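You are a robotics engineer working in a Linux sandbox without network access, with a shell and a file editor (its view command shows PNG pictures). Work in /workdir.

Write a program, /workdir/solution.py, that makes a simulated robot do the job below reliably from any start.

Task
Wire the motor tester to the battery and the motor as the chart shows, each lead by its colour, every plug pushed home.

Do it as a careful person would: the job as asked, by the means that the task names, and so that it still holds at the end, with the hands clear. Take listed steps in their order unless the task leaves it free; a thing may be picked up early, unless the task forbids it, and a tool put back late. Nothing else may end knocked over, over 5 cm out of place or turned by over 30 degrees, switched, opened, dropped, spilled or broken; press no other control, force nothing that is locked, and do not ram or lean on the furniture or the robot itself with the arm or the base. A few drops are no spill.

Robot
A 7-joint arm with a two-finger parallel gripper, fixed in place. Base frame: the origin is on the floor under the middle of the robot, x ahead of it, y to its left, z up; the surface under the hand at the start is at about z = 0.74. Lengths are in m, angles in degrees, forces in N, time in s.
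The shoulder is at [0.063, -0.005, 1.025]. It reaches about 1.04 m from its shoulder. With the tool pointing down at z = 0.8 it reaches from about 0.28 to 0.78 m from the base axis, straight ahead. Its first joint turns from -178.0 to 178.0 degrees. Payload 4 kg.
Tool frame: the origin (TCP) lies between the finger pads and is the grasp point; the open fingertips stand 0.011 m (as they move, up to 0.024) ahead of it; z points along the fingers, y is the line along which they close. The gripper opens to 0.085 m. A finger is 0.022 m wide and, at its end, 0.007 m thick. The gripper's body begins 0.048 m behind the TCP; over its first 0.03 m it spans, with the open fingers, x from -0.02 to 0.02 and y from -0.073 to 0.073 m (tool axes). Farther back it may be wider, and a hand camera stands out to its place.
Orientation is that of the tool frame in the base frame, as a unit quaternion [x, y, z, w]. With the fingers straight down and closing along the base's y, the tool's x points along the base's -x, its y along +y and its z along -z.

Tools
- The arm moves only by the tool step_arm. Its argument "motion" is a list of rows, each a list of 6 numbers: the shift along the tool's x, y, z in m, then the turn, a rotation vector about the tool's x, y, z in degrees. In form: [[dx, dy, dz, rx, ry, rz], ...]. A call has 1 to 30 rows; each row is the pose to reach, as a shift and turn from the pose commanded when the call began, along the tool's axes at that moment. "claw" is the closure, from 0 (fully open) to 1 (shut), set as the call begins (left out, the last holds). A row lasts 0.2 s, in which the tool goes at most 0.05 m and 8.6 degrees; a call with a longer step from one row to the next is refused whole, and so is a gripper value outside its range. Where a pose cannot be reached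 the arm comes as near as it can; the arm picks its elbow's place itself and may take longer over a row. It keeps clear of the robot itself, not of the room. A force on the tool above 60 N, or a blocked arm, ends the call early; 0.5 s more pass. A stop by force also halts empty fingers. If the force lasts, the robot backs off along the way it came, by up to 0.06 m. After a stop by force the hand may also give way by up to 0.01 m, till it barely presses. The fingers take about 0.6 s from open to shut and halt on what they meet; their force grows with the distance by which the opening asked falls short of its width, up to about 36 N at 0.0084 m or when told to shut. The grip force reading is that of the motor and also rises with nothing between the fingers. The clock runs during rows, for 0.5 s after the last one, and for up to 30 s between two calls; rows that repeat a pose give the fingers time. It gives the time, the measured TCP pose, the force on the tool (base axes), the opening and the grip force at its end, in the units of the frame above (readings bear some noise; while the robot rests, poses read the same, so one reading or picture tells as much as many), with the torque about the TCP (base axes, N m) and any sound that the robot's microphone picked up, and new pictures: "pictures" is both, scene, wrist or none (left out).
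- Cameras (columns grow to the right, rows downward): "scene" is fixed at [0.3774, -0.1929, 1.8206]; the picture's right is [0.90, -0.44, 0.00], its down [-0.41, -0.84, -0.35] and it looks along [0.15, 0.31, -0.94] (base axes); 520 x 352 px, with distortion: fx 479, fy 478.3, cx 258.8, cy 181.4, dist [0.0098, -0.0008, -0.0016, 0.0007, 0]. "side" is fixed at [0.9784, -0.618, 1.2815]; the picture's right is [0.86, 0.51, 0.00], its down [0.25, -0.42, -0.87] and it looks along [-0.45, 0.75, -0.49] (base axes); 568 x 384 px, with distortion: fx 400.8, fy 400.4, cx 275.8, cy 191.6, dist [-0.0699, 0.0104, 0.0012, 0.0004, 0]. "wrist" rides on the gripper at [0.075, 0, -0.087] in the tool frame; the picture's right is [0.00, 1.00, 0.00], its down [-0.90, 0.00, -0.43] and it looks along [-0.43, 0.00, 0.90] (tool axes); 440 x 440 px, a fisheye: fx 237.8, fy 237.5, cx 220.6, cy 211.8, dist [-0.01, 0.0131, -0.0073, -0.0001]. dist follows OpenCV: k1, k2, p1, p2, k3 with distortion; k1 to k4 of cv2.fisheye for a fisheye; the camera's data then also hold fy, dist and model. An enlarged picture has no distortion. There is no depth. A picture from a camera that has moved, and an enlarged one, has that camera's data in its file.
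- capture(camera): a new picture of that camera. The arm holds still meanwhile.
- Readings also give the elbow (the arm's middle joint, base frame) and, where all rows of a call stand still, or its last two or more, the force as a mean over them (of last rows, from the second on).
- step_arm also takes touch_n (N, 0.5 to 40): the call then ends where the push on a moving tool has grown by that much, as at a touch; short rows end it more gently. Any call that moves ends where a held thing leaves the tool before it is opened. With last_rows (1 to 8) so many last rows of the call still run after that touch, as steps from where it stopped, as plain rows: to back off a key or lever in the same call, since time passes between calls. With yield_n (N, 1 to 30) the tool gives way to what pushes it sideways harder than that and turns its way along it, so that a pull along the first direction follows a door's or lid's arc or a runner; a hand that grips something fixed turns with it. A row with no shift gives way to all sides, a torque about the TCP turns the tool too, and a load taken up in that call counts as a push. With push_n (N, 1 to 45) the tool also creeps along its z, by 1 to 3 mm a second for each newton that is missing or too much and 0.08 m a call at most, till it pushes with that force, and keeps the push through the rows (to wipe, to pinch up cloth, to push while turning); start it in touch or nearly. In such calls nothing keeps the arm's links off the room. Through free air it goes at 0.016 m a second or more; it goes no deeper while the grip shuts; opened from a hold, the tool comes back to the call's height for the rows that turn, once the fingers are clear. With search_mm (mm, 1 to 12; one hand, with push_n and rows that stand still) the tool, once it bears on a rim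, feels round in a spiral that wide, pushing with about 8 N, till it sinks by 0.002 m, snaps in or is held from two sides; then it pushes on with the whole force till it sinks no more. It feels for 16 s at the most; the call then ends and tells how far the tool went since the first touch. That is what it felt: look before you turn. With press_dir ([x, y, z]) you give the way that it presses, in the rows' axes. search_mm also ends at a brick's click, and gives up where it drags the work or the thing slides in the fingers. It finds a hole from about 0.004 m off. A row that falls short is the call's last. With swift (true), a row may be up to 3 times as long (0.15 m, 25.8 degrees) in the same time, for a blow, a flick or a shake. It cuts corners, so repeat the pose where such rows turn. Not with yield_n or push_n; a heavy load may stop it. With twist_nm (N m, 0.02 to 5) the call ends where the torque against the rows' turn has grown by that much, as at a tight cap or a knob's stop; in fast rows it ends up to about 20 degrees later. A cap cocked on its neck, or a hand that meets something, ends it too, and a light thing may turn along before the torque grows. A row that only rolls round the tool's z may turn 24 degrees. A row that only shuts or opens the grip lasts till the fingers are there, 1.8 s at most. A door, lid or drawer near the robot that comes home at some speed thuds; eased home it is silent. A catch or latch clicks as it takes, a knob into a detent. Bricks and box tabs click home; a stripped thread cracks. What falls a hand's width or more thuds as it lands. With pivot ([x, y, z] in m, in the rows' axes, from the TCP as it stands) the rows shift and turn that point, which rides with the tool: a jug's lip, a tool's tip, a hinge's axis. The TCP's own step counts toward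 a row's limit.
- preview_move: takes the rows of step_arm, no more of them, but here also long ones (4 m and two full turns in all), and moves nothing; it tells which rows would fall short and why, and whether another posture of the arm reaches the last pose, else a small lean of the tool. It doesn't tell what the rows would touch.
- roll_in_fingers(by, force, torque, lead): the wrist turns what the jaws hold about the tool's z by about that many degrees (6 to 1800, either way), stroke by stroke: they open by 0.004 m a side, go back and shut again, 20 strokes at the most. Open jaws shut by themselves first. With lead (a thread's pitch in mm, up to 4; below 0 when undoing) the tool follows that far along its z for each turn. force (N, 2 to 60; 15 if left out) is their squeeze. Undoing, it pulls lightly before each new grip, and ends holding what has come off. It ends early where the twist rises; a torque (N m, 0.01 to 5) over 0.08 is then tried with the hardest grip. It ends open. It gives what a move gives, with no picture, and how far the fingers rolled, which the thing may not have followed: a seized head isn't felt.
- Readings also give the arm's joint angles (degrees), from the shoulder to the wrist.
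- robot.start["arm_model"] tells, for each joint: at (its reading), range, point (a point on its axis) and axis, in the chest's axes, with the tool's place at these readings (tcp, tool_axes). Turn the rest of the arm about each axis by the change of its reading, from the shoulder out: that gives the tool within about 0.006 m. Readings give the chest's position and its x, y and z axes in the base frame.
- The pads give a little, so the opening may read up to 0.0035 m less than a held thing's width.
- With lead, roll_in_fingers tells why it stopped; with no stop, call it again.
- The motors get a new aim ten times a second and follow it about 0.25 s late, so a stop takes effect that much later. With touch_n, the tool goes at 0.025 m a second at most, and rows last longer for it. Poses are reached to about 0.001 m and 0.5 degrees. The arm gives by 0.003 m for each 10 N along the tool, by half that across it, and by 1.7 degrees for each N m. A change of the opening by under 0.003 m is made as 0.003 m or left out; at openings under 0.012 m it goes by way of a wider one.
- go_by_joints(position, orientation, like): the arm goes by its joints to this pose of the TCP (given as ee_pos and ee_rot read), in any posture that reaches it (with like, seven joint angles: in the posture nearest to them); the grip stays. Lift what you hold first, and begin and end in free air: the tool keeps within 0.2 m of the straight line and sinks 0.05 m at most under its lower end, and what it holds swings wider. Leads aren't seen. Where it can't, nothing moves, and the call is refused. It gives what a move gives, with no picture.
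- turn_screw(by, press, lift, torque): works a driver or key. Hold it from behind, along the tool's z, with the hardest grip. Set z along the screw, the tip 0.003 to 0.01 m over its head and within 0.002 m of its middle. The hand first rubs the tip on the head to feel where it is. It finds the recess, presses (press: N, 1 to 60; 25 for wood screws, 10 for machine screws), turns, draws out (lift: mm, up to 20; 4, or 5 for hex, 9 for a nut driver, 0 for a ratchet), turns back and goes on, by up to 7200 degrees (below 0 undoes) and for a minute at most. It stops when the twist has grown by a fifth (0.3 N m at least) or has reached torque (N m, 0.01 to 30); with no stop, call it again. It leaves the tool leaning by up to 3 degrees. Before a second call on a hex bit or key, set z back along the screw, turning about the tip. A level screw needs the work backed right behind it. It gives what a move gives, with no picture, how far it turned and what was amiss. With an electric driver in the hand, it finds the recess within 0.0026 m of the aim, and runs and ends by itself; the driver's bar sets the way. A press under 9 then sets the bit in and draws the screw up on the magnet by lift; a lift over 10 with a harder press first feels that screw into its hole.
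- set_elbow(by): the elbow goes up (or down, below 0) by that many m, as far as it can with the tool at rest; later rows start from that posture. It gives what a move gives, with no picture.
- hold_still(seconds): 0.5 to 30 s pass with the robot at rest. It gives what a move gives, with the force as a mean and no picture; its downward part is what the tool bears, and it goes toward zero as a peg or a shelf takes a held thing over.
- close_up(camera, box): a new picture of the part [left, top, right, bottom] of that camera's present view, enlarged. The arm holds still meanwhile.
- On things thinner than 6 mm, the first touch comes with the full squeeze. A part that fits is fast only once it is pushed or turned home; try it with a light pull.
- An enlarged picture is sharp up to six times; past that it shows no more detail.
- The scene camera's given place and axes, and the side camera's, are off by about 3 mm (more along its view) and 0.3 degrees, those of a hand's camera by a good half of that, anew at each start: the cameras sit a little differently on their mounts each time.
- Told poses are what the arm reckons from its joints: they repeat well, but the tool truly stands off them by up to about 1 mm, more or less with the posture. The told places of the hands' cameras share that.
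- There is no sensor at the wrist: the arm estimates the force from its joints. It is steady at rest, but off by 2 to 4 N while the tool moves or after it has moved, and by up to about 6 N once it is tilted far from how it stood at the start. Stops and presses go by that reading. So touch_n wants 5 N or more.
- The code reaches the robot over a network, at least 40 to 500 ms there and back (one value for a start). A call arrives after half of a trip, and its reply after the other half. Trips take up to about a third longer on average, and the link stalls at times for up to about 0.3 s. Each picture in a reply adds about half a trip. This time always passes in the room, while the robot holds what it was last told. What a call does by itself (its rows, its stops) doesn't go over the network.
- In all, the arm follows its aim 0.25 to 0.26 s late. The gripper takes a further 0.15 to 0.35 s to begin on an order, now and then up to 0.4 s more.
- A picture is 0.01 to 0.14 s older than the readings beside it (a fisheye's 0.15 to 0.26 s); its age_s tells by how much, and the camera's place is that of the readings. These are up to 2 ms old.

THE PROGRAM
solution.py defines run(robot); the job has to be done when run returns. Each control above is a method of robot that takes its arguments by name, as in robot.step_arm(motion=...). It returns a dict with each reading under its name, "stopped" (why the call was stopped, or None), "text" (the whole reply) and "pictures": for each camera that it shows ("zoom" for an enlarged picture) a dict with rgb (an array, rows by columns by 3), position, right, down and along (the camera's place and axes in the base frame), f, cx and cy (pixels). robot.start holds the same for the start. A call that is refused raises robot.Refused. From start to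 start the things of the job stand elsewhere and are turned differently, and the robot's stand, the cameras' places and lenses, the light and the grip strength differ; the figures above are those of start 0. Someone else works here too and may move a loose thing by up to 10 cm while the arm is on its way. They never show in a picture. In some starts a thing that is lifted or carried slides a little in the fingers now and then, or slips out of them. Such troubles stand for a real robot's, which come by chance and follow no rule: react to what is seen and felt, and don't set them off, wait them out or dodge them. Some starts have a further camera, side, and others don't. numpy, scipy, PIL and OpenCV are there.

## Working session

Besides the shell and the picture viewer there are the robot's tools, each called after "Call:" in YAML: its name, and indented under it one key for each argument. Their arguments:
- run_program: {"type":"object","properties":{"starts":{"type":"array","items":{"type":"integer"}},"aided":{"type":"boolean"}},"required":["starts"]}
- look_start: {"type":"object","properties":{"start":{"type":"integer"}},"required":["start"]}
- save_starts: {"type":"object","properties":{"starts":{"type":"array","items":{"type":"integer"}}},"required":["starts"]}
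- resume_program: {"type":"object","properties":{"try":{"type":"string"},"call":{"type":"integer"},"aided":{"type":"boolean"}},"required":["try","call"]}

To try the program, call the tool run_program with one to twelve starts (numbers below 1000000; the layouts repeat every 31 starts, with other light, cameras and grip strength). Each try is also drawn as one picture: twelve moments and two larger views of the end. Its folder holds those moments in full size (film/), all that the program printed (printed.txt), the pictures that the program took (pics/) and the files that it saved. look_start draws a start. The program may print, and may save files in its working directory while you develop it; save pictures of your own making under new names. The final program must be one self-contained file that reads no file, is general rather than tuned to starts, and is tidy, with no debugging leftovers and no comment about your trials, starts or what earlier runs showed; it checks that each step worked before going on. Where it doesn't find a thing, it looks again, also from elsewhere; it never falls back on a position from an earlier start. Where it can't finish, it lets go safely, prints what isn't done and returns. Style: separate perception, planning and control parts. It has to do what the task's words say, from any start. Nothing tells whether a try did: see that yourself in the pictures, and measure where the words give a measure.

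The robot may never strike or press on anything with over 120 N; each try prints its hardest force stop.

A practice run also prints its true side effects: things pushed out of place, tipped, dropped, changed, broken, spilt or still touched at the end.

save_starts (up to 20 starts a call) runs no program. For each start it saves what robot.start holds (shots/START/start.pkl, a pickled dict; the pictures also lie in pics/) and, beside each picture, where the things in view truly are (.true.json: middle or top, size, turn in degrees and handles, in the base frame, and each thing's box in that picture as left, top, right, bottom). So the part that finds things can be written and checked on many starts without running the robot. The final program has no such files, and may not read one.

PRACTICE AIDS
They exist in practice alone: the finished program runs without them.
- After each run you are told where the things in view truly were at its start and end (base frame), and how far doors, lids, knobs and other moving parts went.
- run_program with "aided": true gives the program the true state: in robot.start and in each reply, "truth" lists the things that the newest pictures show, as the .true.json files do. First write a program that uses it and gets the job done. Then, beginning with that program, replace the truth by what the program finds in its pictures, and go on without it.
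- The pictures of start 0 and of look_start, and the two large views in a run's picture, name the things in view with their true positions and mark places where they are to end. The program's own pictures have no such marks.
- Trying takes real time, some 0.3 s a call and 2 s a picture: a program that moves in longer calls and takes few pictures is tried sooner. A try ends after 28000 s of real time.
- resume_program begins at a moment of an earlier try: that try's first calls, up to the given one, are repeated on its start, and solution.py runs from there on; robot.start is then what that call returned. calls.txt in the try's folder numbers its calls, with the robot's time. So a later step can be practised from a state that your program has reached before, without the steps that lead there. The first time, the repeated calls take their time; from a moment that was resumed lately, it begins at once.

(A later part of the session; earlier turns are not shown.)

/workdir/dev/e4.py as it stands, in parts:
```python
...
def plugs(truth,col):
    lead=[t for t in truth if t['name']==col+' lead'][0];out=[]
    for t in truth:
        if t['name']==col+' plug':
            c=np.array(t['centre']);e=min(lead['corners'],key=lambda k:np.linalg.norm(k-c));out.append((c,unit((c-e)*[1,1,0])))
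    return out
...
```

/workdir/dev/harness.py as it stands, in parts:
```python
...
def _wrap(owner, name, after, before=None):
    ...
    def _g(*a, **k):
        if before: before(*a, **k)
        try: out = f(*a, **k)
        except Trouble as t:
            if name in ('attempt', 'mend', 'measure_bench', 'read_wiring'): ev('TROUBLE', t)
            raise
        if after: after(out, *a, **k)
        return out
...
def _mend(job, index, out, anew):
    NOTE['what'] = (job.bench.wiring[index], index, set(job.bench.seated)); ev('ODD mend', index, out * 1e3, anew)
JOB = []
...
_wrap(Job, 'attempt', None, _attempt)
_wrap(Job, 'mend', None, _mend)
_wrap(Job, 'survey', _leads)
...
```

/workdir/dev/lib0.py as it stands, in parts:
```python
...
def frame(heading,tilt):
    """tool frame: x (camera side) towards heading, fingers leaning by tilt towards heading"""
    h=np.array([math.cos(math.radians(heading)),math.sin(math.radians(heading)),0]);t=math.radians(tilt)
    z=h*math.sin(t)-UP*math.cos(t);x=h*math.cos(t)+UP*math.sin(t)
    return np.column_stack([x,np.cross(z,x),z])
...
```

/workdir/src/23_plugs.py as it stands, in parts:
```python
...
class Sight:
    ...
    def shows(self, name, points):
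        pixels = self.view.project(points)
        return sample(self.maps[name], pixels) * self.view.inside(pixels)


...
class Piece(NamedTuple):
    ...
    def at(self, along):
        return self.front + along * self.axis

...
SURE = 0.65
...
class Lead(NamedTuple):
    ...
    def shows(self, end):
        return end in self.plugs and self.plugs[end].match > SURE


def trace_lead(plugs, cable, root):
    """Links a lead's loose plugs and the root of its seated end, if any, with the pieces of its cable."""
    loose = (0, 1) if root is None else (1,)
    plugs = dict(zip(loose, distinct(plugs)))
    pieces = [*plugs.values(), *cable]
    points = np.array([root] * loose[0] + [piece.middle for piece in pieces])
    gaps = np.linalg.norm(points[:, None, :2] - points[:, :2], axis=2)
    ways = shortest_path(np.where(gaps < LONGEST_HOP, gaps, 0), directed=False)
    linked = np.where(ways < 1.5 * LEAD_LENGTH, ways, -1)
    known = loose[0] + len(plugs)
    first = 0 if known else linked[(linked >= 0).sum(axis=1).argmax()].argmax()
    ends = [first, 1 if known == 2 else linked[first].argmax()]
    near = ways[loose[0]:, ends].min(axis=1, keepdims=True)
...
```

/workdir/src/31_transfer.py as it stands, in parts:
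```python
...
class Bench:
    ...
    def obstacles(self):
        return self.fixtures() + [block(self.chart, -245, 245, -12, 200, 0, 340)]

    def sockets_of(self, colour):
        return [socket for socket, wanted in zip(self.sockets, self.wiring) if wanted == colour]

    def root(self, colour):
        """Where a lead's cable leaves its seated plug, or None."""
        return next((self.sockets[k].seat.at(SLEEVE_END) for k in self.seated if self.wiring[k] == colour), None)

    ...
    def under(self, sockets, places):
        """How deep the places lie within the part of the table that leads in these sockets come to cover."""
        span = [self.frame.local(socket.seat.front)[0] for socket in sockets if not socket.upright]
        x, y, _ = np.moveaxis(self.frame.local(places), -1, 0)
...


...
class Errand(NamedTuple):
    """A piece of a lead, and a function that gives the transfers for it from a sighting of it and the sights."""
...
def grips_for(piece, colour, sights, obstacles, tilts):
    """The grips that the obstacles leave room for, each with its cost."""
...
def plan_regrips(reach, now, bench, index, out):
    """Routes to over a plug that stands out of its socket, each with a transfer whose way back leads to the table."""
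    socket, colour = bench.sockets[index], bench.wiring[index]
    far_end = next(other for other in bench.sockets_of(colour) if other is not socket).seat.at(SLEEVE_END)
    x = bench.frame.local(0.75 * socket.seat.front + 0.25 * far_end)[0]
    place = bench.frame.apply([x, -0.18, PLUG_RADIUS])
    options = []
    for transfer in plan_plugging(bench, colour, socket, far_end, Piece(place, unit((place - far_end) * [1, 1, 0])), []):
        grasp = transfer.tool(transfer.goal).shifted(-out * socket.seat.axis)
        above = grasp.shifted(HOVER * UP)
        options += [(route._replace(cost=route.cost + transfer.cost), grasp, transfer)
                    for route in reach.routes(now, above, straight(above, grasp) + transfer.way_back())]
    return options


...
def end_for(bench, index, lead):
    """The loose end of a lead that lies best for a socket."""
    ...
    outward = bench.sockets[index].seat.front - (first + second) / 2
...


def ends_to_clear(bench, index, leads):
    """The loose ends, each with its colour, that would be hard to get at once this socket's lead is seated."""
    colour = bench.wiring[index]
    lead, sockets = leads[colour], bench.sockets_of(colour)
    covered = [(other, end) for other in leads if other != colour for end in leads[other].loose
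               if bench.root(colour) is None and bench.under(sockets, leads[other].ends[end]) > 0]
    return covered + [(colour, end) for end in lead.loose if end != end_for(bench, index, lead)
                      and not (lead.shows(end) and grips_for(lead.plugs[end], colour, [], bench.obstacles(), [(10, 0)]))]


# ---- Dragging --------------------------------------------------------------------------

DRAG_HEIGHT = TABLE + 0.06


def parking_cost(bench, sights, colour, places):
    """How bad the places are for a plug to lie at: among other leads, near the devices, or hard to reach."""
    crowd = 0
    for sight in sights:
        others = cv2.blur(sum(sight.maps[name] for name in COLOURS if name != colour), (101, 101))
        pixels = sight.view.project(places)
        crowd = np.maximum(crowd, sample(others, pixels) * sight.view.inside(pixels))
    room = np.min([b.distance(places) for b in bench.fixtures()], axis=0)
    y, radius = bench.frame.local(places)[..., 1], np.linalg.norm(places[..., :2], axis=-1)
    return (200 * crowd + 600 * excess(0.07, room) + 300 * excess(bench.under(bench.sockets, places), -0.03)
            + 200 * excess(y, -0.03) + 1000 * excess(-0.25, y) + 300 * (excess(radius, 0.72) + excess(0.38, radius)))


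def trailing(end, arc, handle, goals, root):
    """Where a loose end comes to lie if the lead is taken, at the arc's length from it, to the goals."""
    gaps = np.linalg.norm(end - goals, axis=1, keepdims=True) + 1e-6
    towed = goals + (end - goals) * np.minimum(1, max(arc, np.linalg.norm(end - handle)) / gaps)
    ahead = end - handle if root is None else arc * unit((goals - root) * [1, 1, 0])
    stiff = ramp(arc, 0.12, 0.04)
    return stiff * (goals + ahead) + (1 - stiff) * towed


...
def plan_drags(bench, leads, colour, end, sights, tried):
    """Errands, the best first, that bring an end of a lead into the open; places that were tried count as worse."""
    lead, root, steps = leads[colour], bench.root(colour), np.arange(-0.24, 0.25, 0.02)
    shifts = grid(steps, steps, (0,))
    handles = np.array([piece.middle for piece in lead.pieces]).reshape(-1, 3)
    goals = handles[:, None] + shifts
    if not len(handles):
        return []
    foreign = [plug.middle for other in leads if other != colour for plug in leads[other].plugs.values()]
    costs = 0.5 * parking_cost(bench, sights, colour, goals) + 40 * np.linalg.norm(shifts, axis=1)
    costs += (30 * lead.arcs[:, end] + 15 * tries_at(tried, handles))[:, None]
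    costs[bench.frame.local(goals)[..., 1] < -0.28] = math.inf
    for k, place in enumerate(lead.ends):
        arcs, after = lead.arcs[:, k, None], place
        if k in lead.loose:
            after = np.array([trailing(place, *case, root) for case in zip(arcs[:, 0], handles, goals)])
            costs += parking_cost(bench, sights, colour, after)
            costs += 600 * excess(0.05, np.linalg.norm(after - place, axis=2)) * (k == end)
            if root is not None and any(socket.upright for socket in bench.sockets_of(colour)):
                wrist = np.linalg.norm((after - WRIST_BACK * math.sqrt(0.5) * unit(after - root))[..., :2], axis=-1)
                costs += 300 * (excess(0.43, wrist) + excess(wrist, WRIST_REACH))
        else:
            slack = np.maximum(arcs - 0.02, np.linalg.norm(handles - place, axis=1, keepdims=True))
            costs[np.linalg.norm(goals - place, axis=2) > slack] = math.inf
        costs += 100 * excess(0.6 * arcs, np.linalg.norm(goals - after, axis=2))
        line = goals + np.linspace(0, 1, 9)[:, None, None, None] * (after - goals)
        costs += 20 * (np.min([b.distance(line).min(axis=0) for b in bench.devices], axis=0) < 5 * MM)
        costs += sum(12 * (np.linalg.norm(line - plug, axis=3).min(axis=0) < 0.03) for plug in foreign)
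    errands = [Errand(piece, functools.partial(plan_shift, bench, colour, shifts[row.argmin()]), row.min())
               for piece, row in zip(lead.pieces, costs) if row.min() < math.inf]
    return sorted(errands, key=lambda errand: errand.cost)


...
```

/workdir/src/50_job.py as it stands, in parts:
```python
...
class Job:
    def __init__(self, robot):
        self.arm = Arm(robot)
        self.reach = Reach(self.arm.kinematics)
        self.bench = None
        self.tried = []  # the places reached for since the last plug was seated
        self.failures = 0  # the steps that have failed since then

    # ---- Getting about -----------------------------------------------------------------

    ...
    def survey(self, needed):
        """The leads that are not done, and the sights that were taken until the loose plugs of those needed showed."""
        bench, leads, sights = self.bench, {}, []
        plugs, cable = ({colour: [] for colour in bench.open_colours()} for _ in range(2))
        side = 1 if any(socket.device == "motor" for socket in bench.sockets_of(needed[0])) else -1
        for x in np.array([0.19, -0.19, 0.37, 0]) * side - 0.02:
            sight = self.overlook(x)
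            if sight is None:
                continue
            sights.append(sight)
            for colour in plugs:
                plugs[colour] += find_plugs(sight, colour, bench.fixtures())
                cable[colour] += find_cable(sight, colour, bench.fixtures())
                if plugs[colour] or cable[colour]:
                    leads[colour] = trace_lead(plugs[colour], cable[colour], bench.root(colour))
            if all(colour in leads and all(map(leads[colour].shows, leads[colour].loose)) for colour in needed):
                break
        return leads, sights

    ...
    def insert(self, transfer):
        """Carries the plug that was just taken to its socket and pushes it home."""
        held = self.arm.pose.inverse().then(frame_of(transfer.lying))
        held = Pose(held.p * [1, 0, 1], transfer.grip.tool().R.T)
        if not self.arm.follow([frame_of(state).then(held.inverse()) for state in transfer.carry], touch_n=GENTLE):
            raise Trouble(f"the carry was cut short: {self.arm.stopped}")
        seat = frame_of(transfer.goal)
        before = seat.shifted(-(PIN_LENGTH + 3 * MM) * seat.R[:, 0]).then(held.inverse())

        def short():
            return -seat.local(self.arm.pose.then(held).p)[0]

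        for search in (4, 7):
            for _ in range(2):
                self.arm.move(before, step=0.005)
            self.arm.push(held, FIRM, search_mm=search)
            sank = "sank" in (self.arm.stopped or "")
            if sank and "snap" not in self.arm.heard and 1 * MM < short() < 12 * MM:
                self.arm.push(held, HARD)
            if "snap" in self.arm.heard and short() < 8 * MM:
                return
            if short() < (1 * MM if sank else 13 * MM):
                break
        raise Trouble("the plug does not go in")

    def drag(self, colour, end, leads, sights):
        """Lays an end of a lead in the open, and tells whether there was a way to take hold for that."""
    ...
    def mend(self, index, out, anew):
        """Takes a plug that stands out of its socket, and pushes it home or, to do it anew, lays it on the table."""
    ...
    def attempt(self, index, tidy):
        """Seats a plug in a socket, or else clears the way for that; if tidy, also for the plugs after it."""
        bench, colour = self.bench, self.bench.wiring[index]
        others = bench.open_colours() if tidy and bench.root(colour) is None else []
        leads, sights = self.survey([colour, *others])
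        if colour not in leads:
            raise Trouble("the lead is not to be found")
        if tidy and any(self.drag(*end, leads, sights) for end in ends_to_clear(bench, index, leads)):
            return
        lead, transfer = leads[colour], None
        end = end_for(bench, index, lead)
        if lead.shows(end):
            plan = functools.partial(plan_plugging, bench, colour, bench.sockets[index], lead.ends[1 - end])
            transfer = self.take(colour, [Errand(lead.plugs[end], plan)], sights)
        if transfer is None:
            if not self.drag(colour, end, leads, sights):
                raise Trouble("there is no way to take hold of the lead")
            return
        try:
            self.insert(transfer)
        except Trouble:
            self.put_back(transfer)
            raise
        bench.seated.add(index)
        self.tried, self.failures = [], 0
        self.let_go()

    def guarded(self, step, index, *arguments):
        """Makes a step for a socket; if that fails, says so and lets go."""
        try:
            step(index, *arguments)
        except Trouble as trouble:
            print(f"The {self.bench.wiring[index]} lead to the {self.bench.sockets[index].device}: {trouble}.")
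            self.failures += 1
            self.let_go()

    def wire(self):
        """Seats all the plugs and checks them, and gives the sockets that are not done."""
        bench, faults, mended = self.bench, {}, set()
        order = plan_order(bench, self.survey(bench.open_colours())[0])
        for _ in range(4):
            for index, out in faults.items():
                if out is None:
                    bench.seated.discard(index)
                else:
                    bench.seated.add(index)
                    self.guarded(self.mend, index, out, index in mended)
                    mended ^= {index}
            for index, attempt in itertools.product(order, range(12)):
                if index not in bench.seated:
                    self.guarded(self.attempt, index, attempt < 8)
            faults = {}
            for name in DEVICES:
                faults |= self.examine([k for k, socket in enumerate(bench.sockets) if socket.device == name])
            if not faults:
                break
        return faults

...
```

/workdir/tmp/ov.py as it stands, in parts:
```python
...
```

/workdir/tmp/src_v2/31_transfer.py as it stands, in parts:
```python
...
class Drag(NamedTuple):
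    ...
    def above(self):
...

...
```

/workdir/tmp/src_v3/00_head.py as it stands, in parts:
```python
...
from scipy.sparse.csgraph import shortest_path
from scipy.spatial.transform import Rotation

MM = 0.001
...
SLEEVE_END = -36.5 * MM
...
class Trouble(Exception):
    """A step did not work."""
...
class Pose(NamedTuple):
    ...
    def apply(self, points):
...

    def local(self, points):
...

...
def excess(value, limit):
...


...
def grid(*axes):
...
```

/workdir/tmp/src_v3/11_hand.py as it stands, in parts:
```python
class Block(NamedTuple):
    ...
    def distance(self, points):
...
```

View /workdir/tmp/a.png

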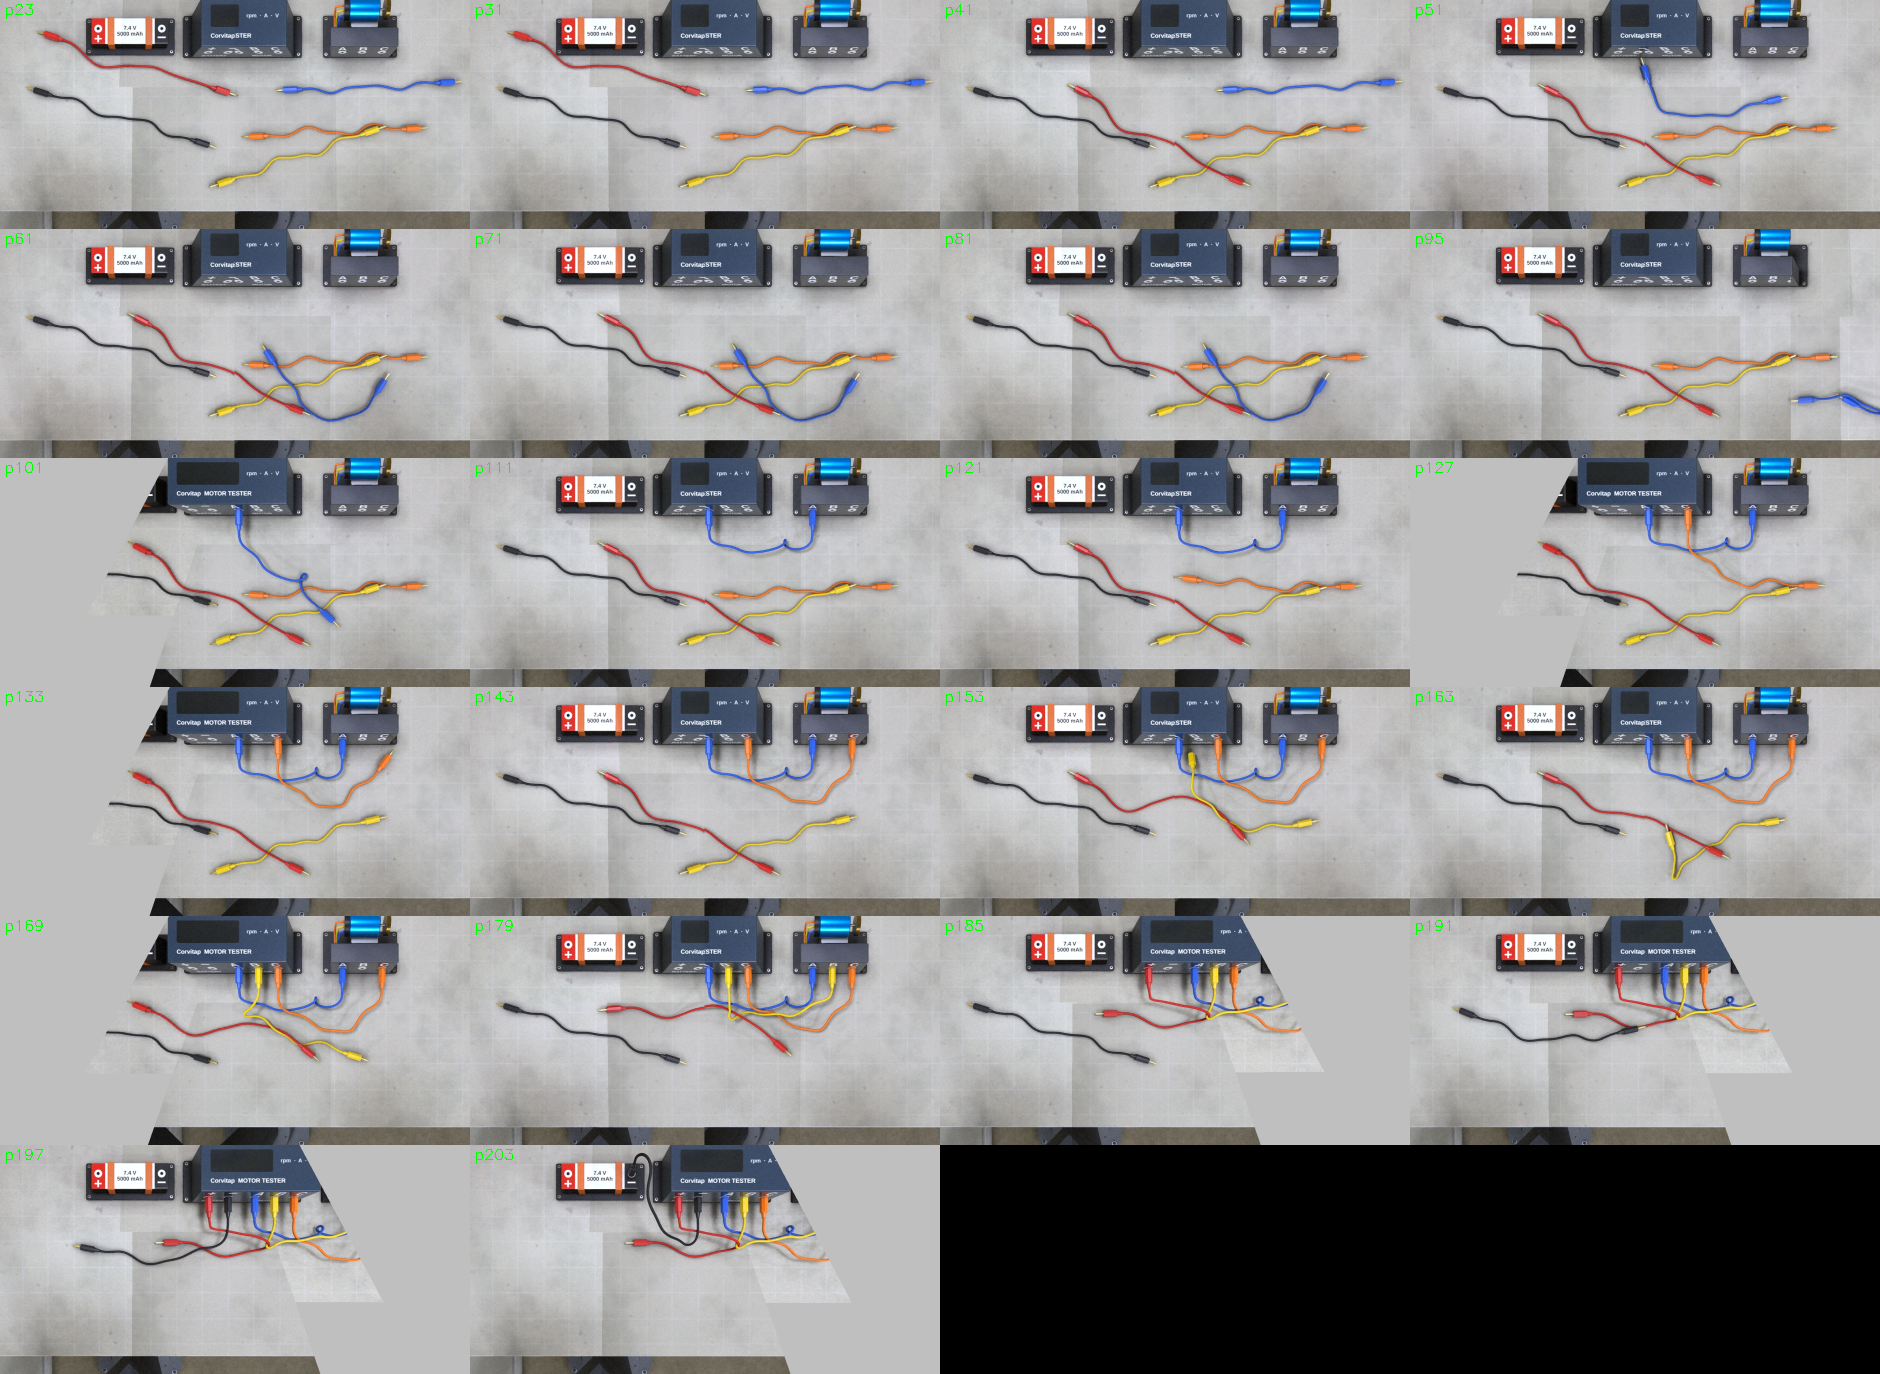

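```bash
cd /workdir && cp -r src tmp/src_v3b && python -m dev.t_plan > tmp/plan_before.txt 2>&1; cp tmp/a.png tmp/plan_before.png; python - <<'E'
p='src/00_head.py';s=open(p).read()
s=s.replace("from scipy.spatial.transform import Rotation","from scipy.spatial import KDTree\nfrom scipy.spatial.transform import Rotation")
open(p,'w').write(s)

p='src/23_plugs.py';s=open(p).read()
s=s.replace('''        return end in self.plugs and self.plugs[end].match > SURE
''','''        return end in self.plugs and self.plugs[end].match > SURE

    def middles(self):
        return np.array([piece.middle for piece in self.pieces]).reshape(-1, 3)

    def touches(self, points):
        """Whether the points lie on or by the lead, as seen from above."""
        tree = KDTree(np.vstack([self.middles(), self.ends])[:, :2])
        return tree.query(points[..., :2], distance_upper_bound=15 * MM)[0] < math.inf

    def near(self, end):
        """The lead with only those pieces that are close to an end."""
        kept = np.flatnonzero(self.arcs[:, end] < 0.08)
        return self._replace(pieces=[self.pieces[k] for k in kept], arcs=self.arcs[kept])
''')
open(p,'w').write(s)

p='src/31_transfer.py';s=open(p).read()
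s=s.replace('''    def root(self, colour):''','''    def partner(self, index):
        """The socket for the other end of the same lead."""
        return next(k for k, wanted in enumerate(self.wiring) if wanted == self.wiring[index] and k != index)

    def diverge(self, colour, other):
        """Whether two leads run to different devices, so that they can't both be seated once they are linked."""
        return len({socket.device for socket in self.sockets_of(colour) + self.sockets_of(other)}) > 2

    def root(self, colour):''')
s=s.replace("far_end = next(other for other in bench.sockets_of(colour) if other is not socket).seat.at(SLEEVE_END)",
 "far_end = bench.sockets[bench.partner(index)].seat.at(SLEEVE_END)")
old=s[s.index("def ends_to_clear"):s.index("# ---- Dragging")]
new='''def ends_to_clear(bench, index, leads):
    """The loose ends, each with its colour, that seating this socket's lead would cover, tangle or hem in."""
    colour = bench.wiring[index]
    lead, ends = leads[colour], []
    if bench.root(colour) is not None:
        return ends
    for name, other in leads.items():
        if name != colour:
            ends += [(name, end) for end in other.loose if bench.under(bench.sockets_of(colour), other.ends[end]) > 0]
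            crossing = lead.touches(other.middles())
            if crossing.any() and bench.diverge(colour, name):
                ends.append((name, min(other.loose, key=lambda end: other.arcs[crossing, end].min())))
    last = 1 - end_for(bench, index, lead)
    if not (lead.shows(last) and grips_for(lead.plugs[last], colour, [], bench.obstacles(), [(10, 0)])):
        ends.append((colour, last))
    return ends


'''
s=s.replace(old,new)
s=s.replace('''    shifts = grid(steps, steps, (0,))
    handles = np.array([piece.middle for piece in lead.pieces]).reshape(-1, 3)
    goals = handles[:, None] + shifts
    if not len(handles):
        return []
    foreign = [plug.middle for other in leads if other != colour for plug in leads[other].plugs.values()]
''','''    shifts, handles = grid(steps, steps, (0,)), lead.middles()
    goals = handles[:, None] + shifts
    if not len(handles):
        return []
''')
s=s.replace('''        line = goals + np.linspace(0, 1, 9)[:, None, None, None] * (after - goals)
        costs += 20 * (np.min([b.distance(line).min(axis=0) for b in bench.devices], axis=0) < 5 * MM)
        costs += sum(12 * (np.linalg.norm(line - plug, axis=3).min(axis=0) < 0.03) for plug in foreign)
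''','''        costs += crossing_cost(bench, leads, colour, goals, after)
    costs += 0.5 * crossing_cost(bench, leads, colour, goals, handles[:, None])
''')
s=s.replace('''def trailing(end''','''def crossing_cost(bench, leads, colour, starts, ends):
    """How bad it is for a lead to run along these lines: over a device, over other leads, or by their plugs."""
    line = starts + np.multiply.outer(np.linspace(0, 1, 13), ends - starts)
    cost = 20 * (np.min([b.distance(line).min(axis=0) for b in bench.devices], axis=0) < 5 * MM)
    for name, other in leads.items():
        if name != colour:
            cost += (40 if bench.diverge(colour, name) else 6) * other.touches(line).any(axis=0)
            for plug in other.plugs.values():
                cost += 12 * (np.linalg.norm(line - plug.middle, axis=-1).min(axis=0) < 0.03)
    return cost


def trailing(end''')
open(p,'w').write(s)

p='src/50_job.py';s=open(p).read()
s=s.replace('''        self.failures = 0  # the steps that have failed since then
''','''        self.failures = 0  # the steps that have failed since then
        self.snags = 0  # the carries among them in which the lead held the plug back
''')
s=s.replace('''            raise Trouble(f"the carry was cut short: {self.arm.stopped}")
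''','''            if self.arm.width < 1 * MM:
                raise Trouble("the plug slipped out of the fingers")
            self.snags += 1
            raise Trouble("the lead is caught on something")
''')
s=s.replace("self.tried, self.failures = [], 0","self.tried, self.failures, self.snags = [], 0, 0")
s=s.replace('''    def guarded(self''','''    def untangle(self, index):
        """Unplugs the other end of a socket's lead, and draws the whole lead out from where it is caught."""
        bench, colour = self.bench, self.bench.wiring[index]
        self.snags = 0
        if bench.partner(index) in bench.seated:
            self.mend(bench.partner(index), 0, anew=True)
        leads, sights = self.survey([colour])
        if colour in leads:
            end = end_for(bench, index, leads[colour])
            self.drag(colour, 1 - end, leads | {colour: leads[colour].near(end)}, sights)

    def guarded(self''')
s=s.replace('''            for index, attempt in itertools.product(order, range(12)):
                if index not in bench.seated:
                    self.guarded(self.attempt, index, attempt < 8)
''','''            attempts = Counter()
            while todo := [k for k in order if k not in bench.seated and attempts[k] < 12]:
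                attempts[todo[0]] += 1
                self.guarded(self.attempt, todo[0], attempts[todo[0]] <= 8)
                if self.snags >= 3:
                    self.guarded(self.untangle, todo[0])
''')
open(p,'w').write(s)
E
python -m dev.t_plan > tmp/plan_after.txt 2>&1; sort -n tmp/plan_after.txt | cut -c1-150
```

```text
11 blue yel 6+0+2 1.1s+1.0s | red 12+0+2 1.0s+0.7s
13 blue yel 9+0+2 1.2s+0.8s | bla 23+0+3 1.1s+0.7s | blu 30+0+2 0.8s+0.2s
14 blue yel 2+0+2 1.0s+0.4s | blu 61+0+5 0.8s+1.1s | bla 8+0+2 1.1s+1.0s
15 blue bla 17+0+2 1.5s+0.1s
16 blue bla 10+0+2 0.9s+0.5s
17 blue red 18+0+2 1.6s+0.3s | yel 28+0+2 1.1s+2.0s | bla 29+12+3 0.7s+0.2s
18 blue ora 10+0+2 0.9s+0.5s | blu 32+1+2 0.8s+0.2s
20 blue blu 32+4+2 0.9s+0.6s | bla 7+0+1 1.0s+0.8s
21 yellow bla 15+0+2 1.3s+1.3s
22 blue yel 28+1+2 1.2s+0.2s | bla 25+0+3 1.4s+0.4s | blu 38+6+2 0.7s+1.0s
23 yellow blu 42+16+5 0.9s+0.3s | yel 9+11+2 0.9s+0.3s
24 blue ora 9+0+2 1.1s+0.3s | bla 7+0+1 1.1s+1.0s
25 blue bla 11+0+2 1.1s+1.1s | blu 51+2+5 0.9s+0.2s
26 blue bla 14+0+3 0.8s+1.0s
27 blue bla 15+2+2 1.2s+0.5s | blu 48+0+2 0.9s+0.3s
28 blue ora 12+0+2 1.1s+1.2s | bla 25+4+2 0.7s+0.2s | blu 22+0+2 0.9s+0.4s | red 9+0+2 1.2s+1.1s
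30 blue red 24+0+3 1.3s+0.4s
31 blue ora 49+6+2 0.9s+1.7s | bla 12+0+3 1.1s+1.0s
32 yellow ora 6+0+2 1.4s+0.1s | blu 10+0+2 0.8s+0.4s
33 blue 
34 yellow yel 23+0+3 0.8s+0.5s | bla 17+0+2 0.7s+0.6s
35 blue yel 18+0+2 0.8s+0.4s | bla 10+0+2 0.9s+0.7s
36 blue blu 26+1+2 0.8s+0.3s | bla 42+25+3 0.2s+0.1s
37 blue yel 17+0+2 1.0s+0.4s | bla 15+0+2 1.3s+1.4s | blu 18+17+2 0.9s+0.6s
38 blue yel 20+6+2 0.8s+0.1s
39 yellow blu 15+0+2 0.9s+2.2s | yel 31+2+2 0.7s+0.2s | red 19+3+2 1.3s+1.3s
40 blue red 6+0+1 1.3s+0.7s | blu 27+0+2 0.9s+0.3s | bla 6+0+2 1.0s+0.7s
41 blue blu 33+0+2 0.8s+0.1s | red 14+0+2 0.9s+0.8s
43 yellow red 16+0+1 1.2s+1.6s
50 yellow yel 11+3+2 0.9s+0.1s
60 yellow ora 6+0+2 0.9s+0.7s | yel 17+0+3 1.1s+0.4s | bla 19+13+3 0.5s+0.1s
```

View /workdir/tmp/a.png

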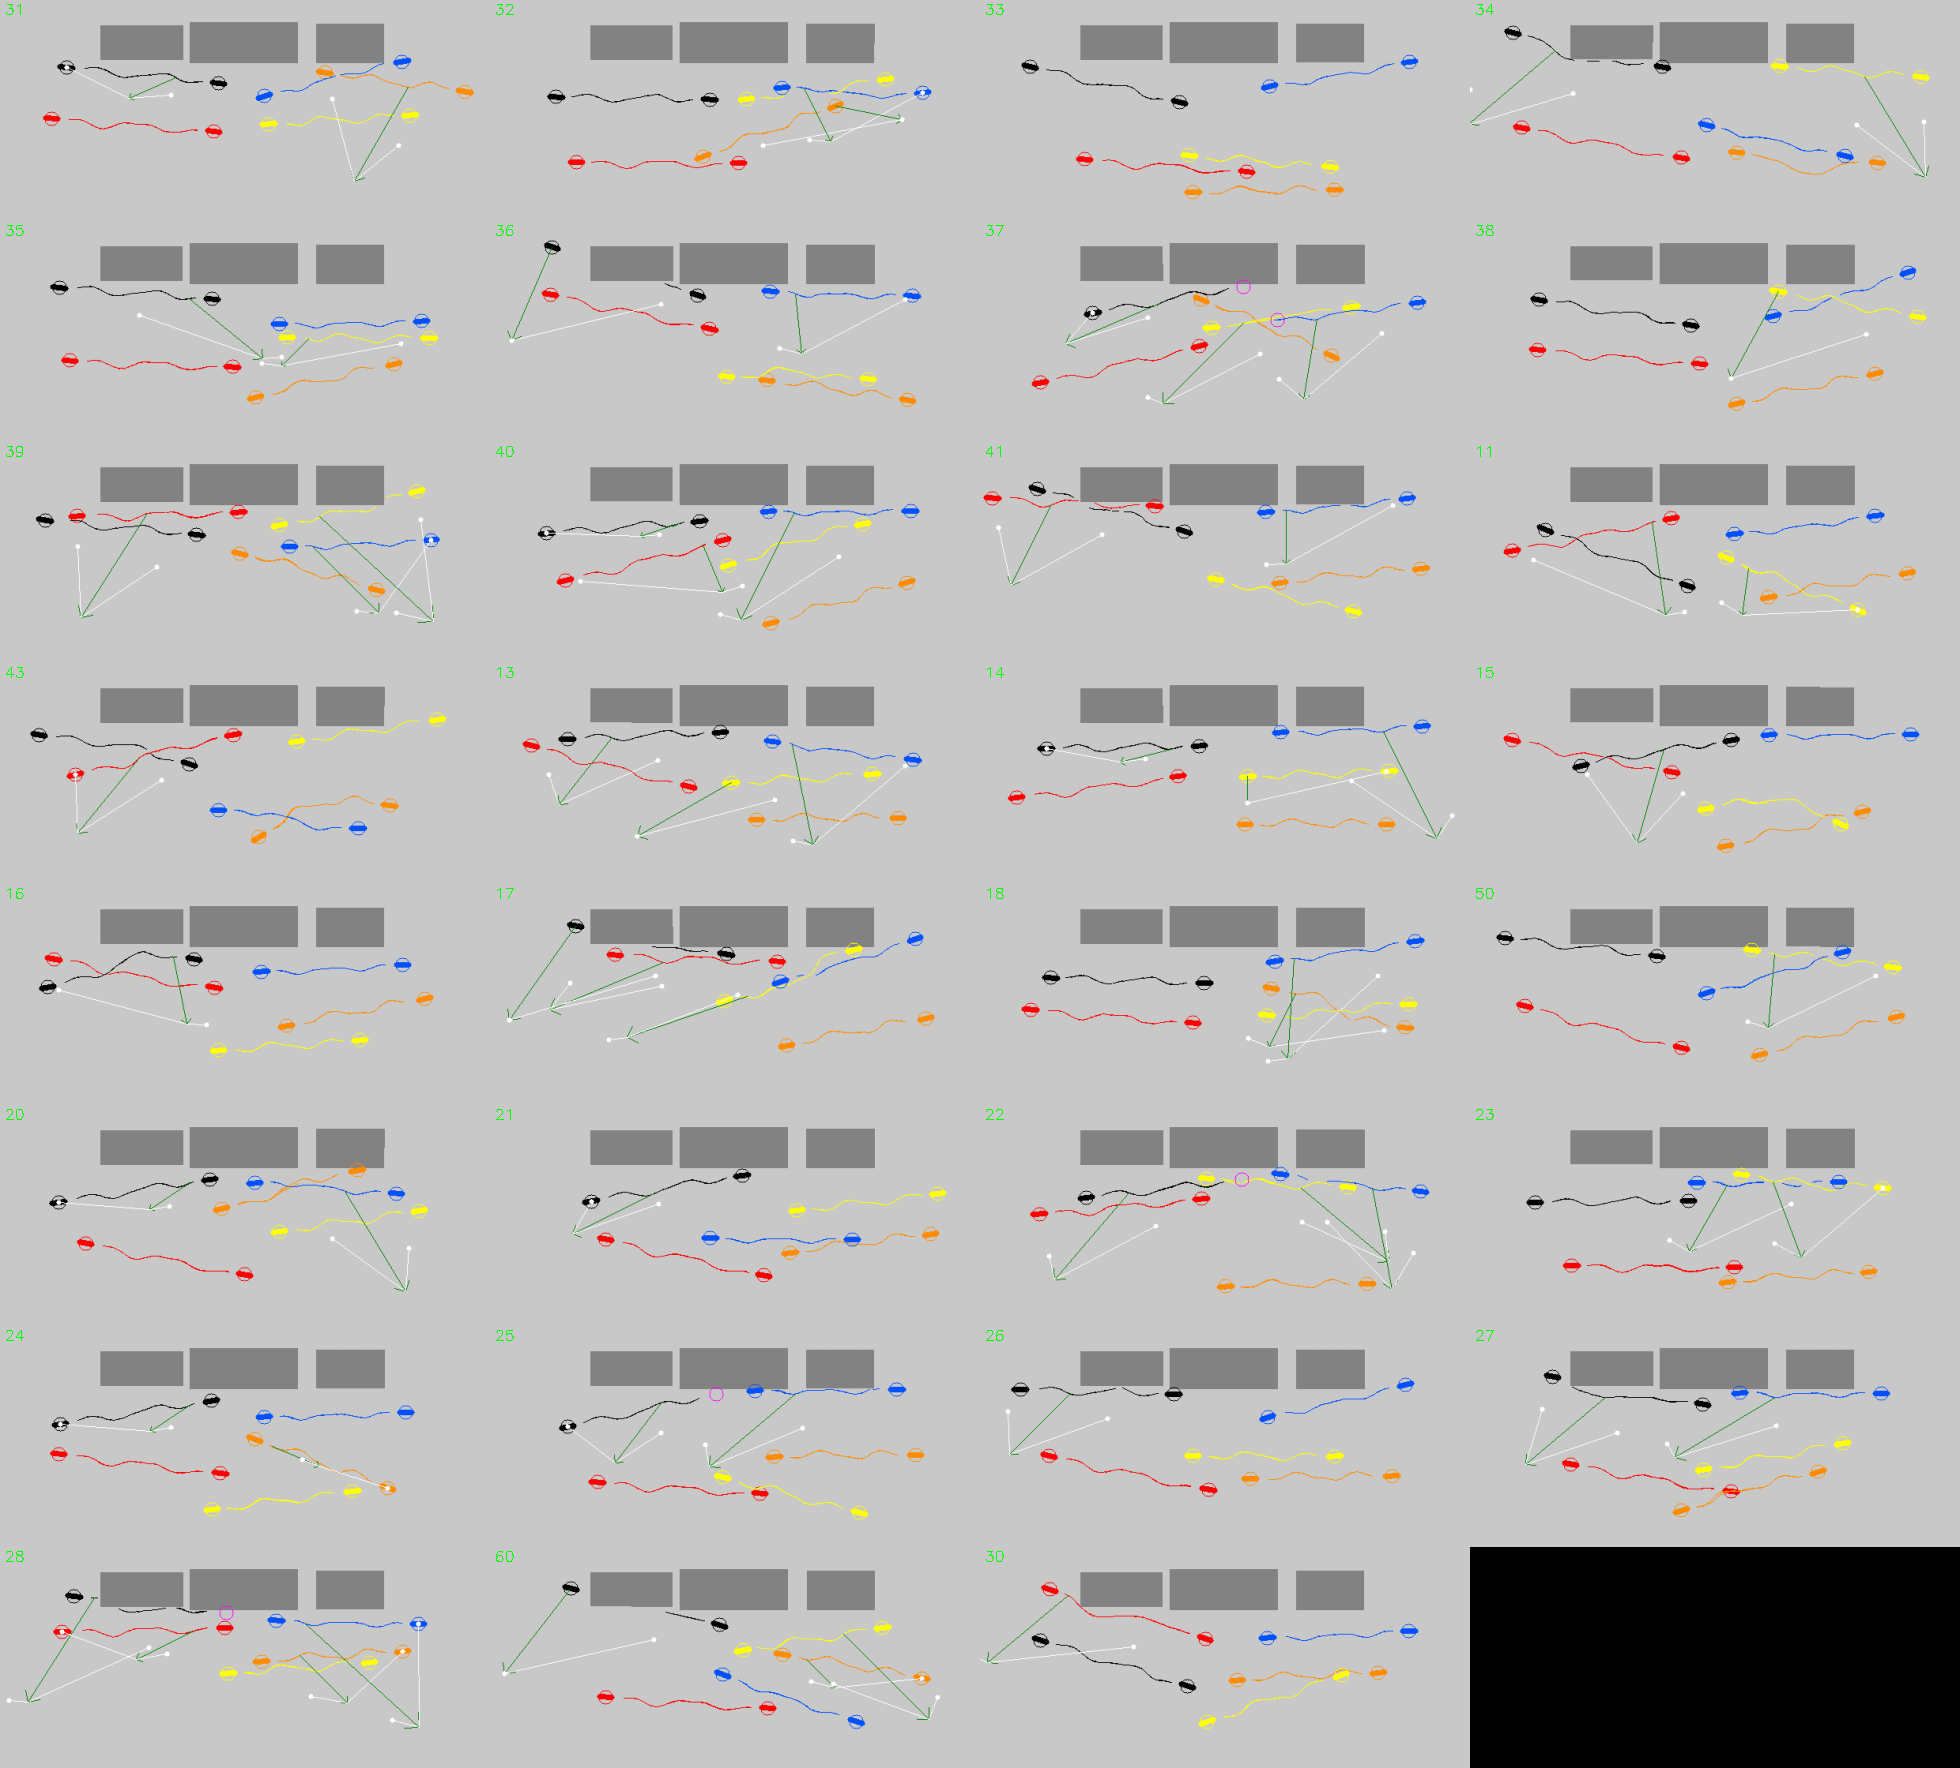

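```bash
cd /workdir && python - <<'E'
p='src/31_transfer.py';s=open(p).read()
s=s.replace('''    """How bad the places are for a plug to lie at: among other leads, near the devices, or hard to reach."""''',
'''    """How bad the places are for a plug to lie at: among other leads, by the devices, astray, or hard to reach."""''')
s=s.replace('''    y, radius = bench.frame.local(places)[..., 1], np.linalg.norm(places[..., :2], axis=-1)
    return (200 * crowd + 600 * excess(0.07, room) + 300 * excess(bench.under(bench.sockets, places), -0.03)
            + 200 * excess(y, -0.03) + 1000 * excess(-0.25, y) + 300 * (excess(radius, 0.72) + excess(0.38, radius)))
''','''    x, y, _ = np.moveaxis(bench.frame.local(places), -1, 0)
    radius = np.linalg.norm(places[..., :2], axis=-1)
    return (200 * crowd + 600 * excess(0.07, room) + 300 * excess(bench.under(bench.sockets, places), -0.03)
            + 200 * excess(y, -0.03) + 1000 * excess(-0.25, y) + 150 * excess(0, bench.side(colour) * (x + 0.03))
            + 300 * (excess(radius, 0.72) + excess(0.38, radius)))
''')
old=s[s.index("    def diverge"):s.index("    def root(self")]
s=s.replace(old,'''    def side(self, colour):
        """1 for a lead that runs from the tester to the right, -1 for one that runs to the left."""
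        return np.sign(sum(self.frame.local(socket.seat.front)[0] for socket in self.sockets_of(colour)))

''')
s=s.replace("bench.diverge(colour, name)","bench.side(name) != bench.side(colour)")
open(p,'w').write(s)
p='src/50_job.py';s=open(p).read()
s=s.replace('''        side = 1 if any(socket.device == "motor" for socket in bench.sockets_of(needed[0])) else -1
        for x in np.array([0.19, -0.19, 0.37, 0]) * side - 0.02:''','''        for x in np.array([0.19, -0.19, 0.37, 0]) * bench.side(needed[0]) - 0.02:''')
open(p,'w').write(s)
E
cat > dev/x_tangle.py <<'E'

# ---- dev: lay the red lead over the yellow one at first, and don't mind crossings
_plan_drags0, _clear0 = plan_drags, ends_to_clear
_T = dict(n=0)
def plan_drags(bench, leads, colour, end, sights, tried):
    _T['n'] += 1
    if _T['n'] == 1 and colour == 'red':
        plug = leads[colour].plugs[end]
        return [Errand(plug, functools.partial(plan_shift, bench, colour, (bench.frame.apply([0.097, -0.237, 0]) - plug.middle) * [1, 1, 0]))]
    return _plan_drags0(bench, leads, colour, end, sights, tried)
def ends_to_clear(bench, index, leads):
    return [e for e in _clear0(bench, index, leads) if e[0] != 'red' or _T['n'] == 0]
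E
sed -i "s/_wrap(Job, 'mend', None, _mend)/_wrap(Job, 'mend', None, _mend)\n_wrap(Job, 'untangle', None, lambda job, i: ev('ODD untangle', i))/; s/('attempt', 'mend', /('attempt', 'mend', 'untangle', /" dev/harness.py; sed -i "s/    NOTE\['what'\] = (job.bench.wiring\[index\], index, set(job.bench.seated)); ev('ODD mend'/    NOTE['what'] = (job.bench.wiring[index], index, set(job.bench.seated)); ev('ODD mend'/" dev/harness.py; dev/mk.sh dev/x_tangle.py
```

```text
(no output)
```

Call:
run_program:
  starts: [92,123]

```text
start 92: the program ran to its end; ended at 1025 s after 480 calls; force stops 0; side effects: none; picture: runs/031_start92/film.png
truly, at the start (base frame, m): black lead middle [0.292, 0.365, 0.743]; black plug middle [0.216, 0.511, 0.746], turned 54.0 degrees; black plug middle [0.368, 0.218, 0.746], turned 131.0 degrees; red lead middle [0.38, 0.416, 0.743]; red plug middle [0.306, 0.573, 0.746], turned 52.0 degrees; red plug middle [0.466, 0.262, 0.746], turned 78.0 degrees; blue lead middle [0.667, 0.071, 0.743]; blue plug middle [0.556, 0.176, 0.746], turned -134.0 degrees; blue plug middle [0.782, -0.03, 0.746], turned 48.0 degrees; yellow lead middle [0.477, 0.073, 0.743]; yellow plug middle [0.34, 0.14, 0.746], turned -116.0 degrees; yellow plug middle [0.615, 0.006, 0.746], turned 178.0 degrees; orange lead middle [0.562, 0.058, 0.743]; orange plug middle [0.447, 0.158, 0.746], turned 48.0 degrees; orange plug middle [0.674, -0.047, 0.746], turned -180.0 degrees
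truly, at the end (base frame, m): black lead middle [0.459, 0.362, 0.804]; black plug middle [0.457, 0.426, 0.78], turned 102.0 degrees; black plug middle [0.501, 0.305, 0.774], turned -38.0 degrees; red lead middle [0.402, 0.396, 0.799]; red plug middle [0.376, 0.506, 0.78], turned 131.0 degrees; red plug middle [0.476, 0.33, 0.774], turned -45.0 degrees; blue lead middle [0.55, 0.161, 0.762]; blue plug middle [0.535, 0.271, 0.774], turned -33.0 degrees; blue plug middle [0.665, 0.141, 0.774], turned -42.0 degrees; yellow lead middle [0.571, 0.136, 0.765]; yellow plug middle [0.559, 0.247, 0.774], turned 144.0 degrees; yellow plug middle [0.689, 0.117, 0.774], turned -42.0 degrees; orange lead middle [0.599, 0.108, 0.764]; orange plug middle [0.584, 0.222, 0.774], turned 143.0 degrees; orange plug middle [0.714, 0.092, 0.774], turned 18.0 degrees; wiring chart middle [0.636, 0.522, 0.873], turned -52.0 degrees
The black lead to the battery: something is in the fingers' way.
The black lead to the battery: something is in the fingers' way.
The black lead to the battery: something is in the fingers' way.
seated 10 cpu 41

start 123: the program ran to its end; ended at 654 s after 347 calls; force stops 0; side effects: none; picture: runs/031_start123/film.png
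truly, at the start (base frame, m): black lead middle [0.292, 0.365, 0.743]; black plug middle [0.216, 0.511, 0.746], turned 54.0 degrees; black plug middle [0.368, 0.218, 0.746], turned 131.0 degrees; red lead middle [0.38, 0.416, 0.743]; red plug middle [0.306, 0.573, 0.746], turned 52.0 degrees; red plug middle [0.466, 0.262, 0.746], turned 78.0 degrees; blue lead middle [0.667, 0.071, 0.743]; blue plug middle [0.556, 0.176, 0.746], turned -134.0 degrees; blue plug middle [0.782, -0.03, 0.746], turned 48.0 degrees; yellow lead middle [0.477, 0.073, 0.743]; yellow plug middle [0.34, 0.14, 0.746], turned -116.0 degrees; yellow plug middle [0.615, 0.006, 0.746], turned 178.0 degrees; orange lead middle [0.562, 0.058, 0.743]; orange plug middle [0.447, 0.158, 0.746], turned 48.0 degrees; orange plug middle [0.674, -0.047, 0.746], turned -180.0 degrees; wiring chart middle [0.636, 0.522, 0.873], turned -52.0 degrees
truly, at the end (base frame, m): black lead middle [0.44, 0.337, 0.807]; black plug middle [0.457, 0.426, 0.78], turned -17.0 degrees; black plug middle [0.501, 0.305, 0.774], turned 16.0 degrees; red lead middle [0.383, 0.386, 0.796]; red plug middle [0.376, 0.506, 0.78], turned -15.0 degrees; red plug middle [0.477, 0.329, 0.774], turned -33.0 degrees; blue lead middle [0.55, 0.159, 0.764]; blue plug middle [0.535, 0.271, 0.774], turned 70.0 degrees; blue plug middle [0.665, 0.141, 0.774], turned -23.0 degrees; yellow lead middle [0.573, 0.134, 0.768]; yellow plug middle [0.559, 0.247, 0.774], turned 172.0 degrees; yellow plug middle [0.689, 0.117, 0.774], turned -12.0 degrees; orange lead middle [0.599, 0.108, 0.766]; orange plug middle [0.584, 0.222, 0.774], turned 16.0 degrees; orange plug middle [0.714, 0.092, 0.774], turned -46.0 degrees; wiring chart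 middle [0.636, 0.522, 0.873], turned -52.0 degrees
seated 10 cpu 21
```

```bash
cd /workdir && grep -v "down err\|] out \|thud\|put back\|survey" runs/031_start92/ev.txt | cut -c1-150 | awk '/attempt red/{f=1} f' | sed 's/ \[[-0-9, ]*\]$//' ; python tmp/ov.py 31 92 60 300
```

```text
[258|528|p81] == attempt red 2
[271|546|p89] take None
[271|546|p89] drag red
[278|560|p91] inspect cable ([-150, -73, 5] h173 p0 m0.91) was
[282|568|p91] take tilt 0 open 14 sink 4.7 cost 0 turn 0 end 83 roll 0 w 2.6 to [-461, -29, 6]
[286|590|p91] == attempt red 2
[300|614|p97] inspect plug ([-142, -70, 6] h-6 p0 m0.94) was
[304|622|p97] take tilt 10 open 20 sink 4.7 cost 0 turn 96 end 0 roll 0 w 11.6 to [-82, 0, 34]
[309|639|p97] push 4 tip [-0.39, 0.28, 0.06] ang 1.2 heard: snap |  w 11.6
[311|643|p97] == attempt black 3
[325|664|p103] inspect plug ([-84, -164, 6] h-17 p0 m0.80) was
[329|672|p103] take tilt 10 open 20 sink 4.7 cost 0 turn 107 end 0 roll 0 w 11.6 to [-47, 0, 34]
[334|691|p103] push 4 tip [-0.19, 0.17, 0.22] ang 1.5 heard: snap |  w 11.6
[336|694|p103] == attempt black 1
[343|700|p107] take None
[343|700|p107] drag black
[350|717|p109] inspect cable ([-256, -96, 2] h-177 p0 m0.86) was
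[353|724|p109] TROUBLE something is in the fingers' way
[355|728|p109] == attempt black 1
[369|754|p115] inspect plug ([-303, -90, 6] h168 p0 m0.72) was
[372|761|p115] TROUBLE something is in the fingers' way
[374|764|p115] == attempt black 1
[388|807|p121] inspect plug ([-303, -91, 6] h168 p0 m0.74) was
[391|814|p121] TROUBLE something is in the fingers' way
[393|816|p121] == attempt black 1
[400|829|p125] take None
[400|829|p125] drag black
[407|847|p127] inspect cable ([-260, -97, 4] h-178 p0 m0.91) was
[411|854|p127] take tilt 0 open 14 sink 4.0 cost 4 turn 64 end -24 roll 0 w 2.6 to [-99, -155, 6]
[414|870|p127] == attempt black 1
[428|894|p133] inspect plug ([-106, -179, 9] h-1 p-15 m0.81) was
[432|902|p133] take tilt 45 open 20 sink 4.7 cost 5 turn -149 end 120 roll 0 w 12.5 to [-164, 44, 30]
[437|923|p133] push 4 tip [0.93, 0.45, 1.84] ang 1.1 heard: snap |  w 12.5
[439|927|p133] == attempt red 0
[453|961|p139] inspect plug ([-362, -65, 6] h158 p0 m0.91) was
[457|971|p139] take tilt 35 open 20 sink 4.7 cost 6 turn 52 end 120 roll 0 w 12.5 to [-278, 44, 30]
[462|989|p139] push 4 tip [0.71, -0.66, 1.69] ang 1.2 heard: snap |  w 11.9
```

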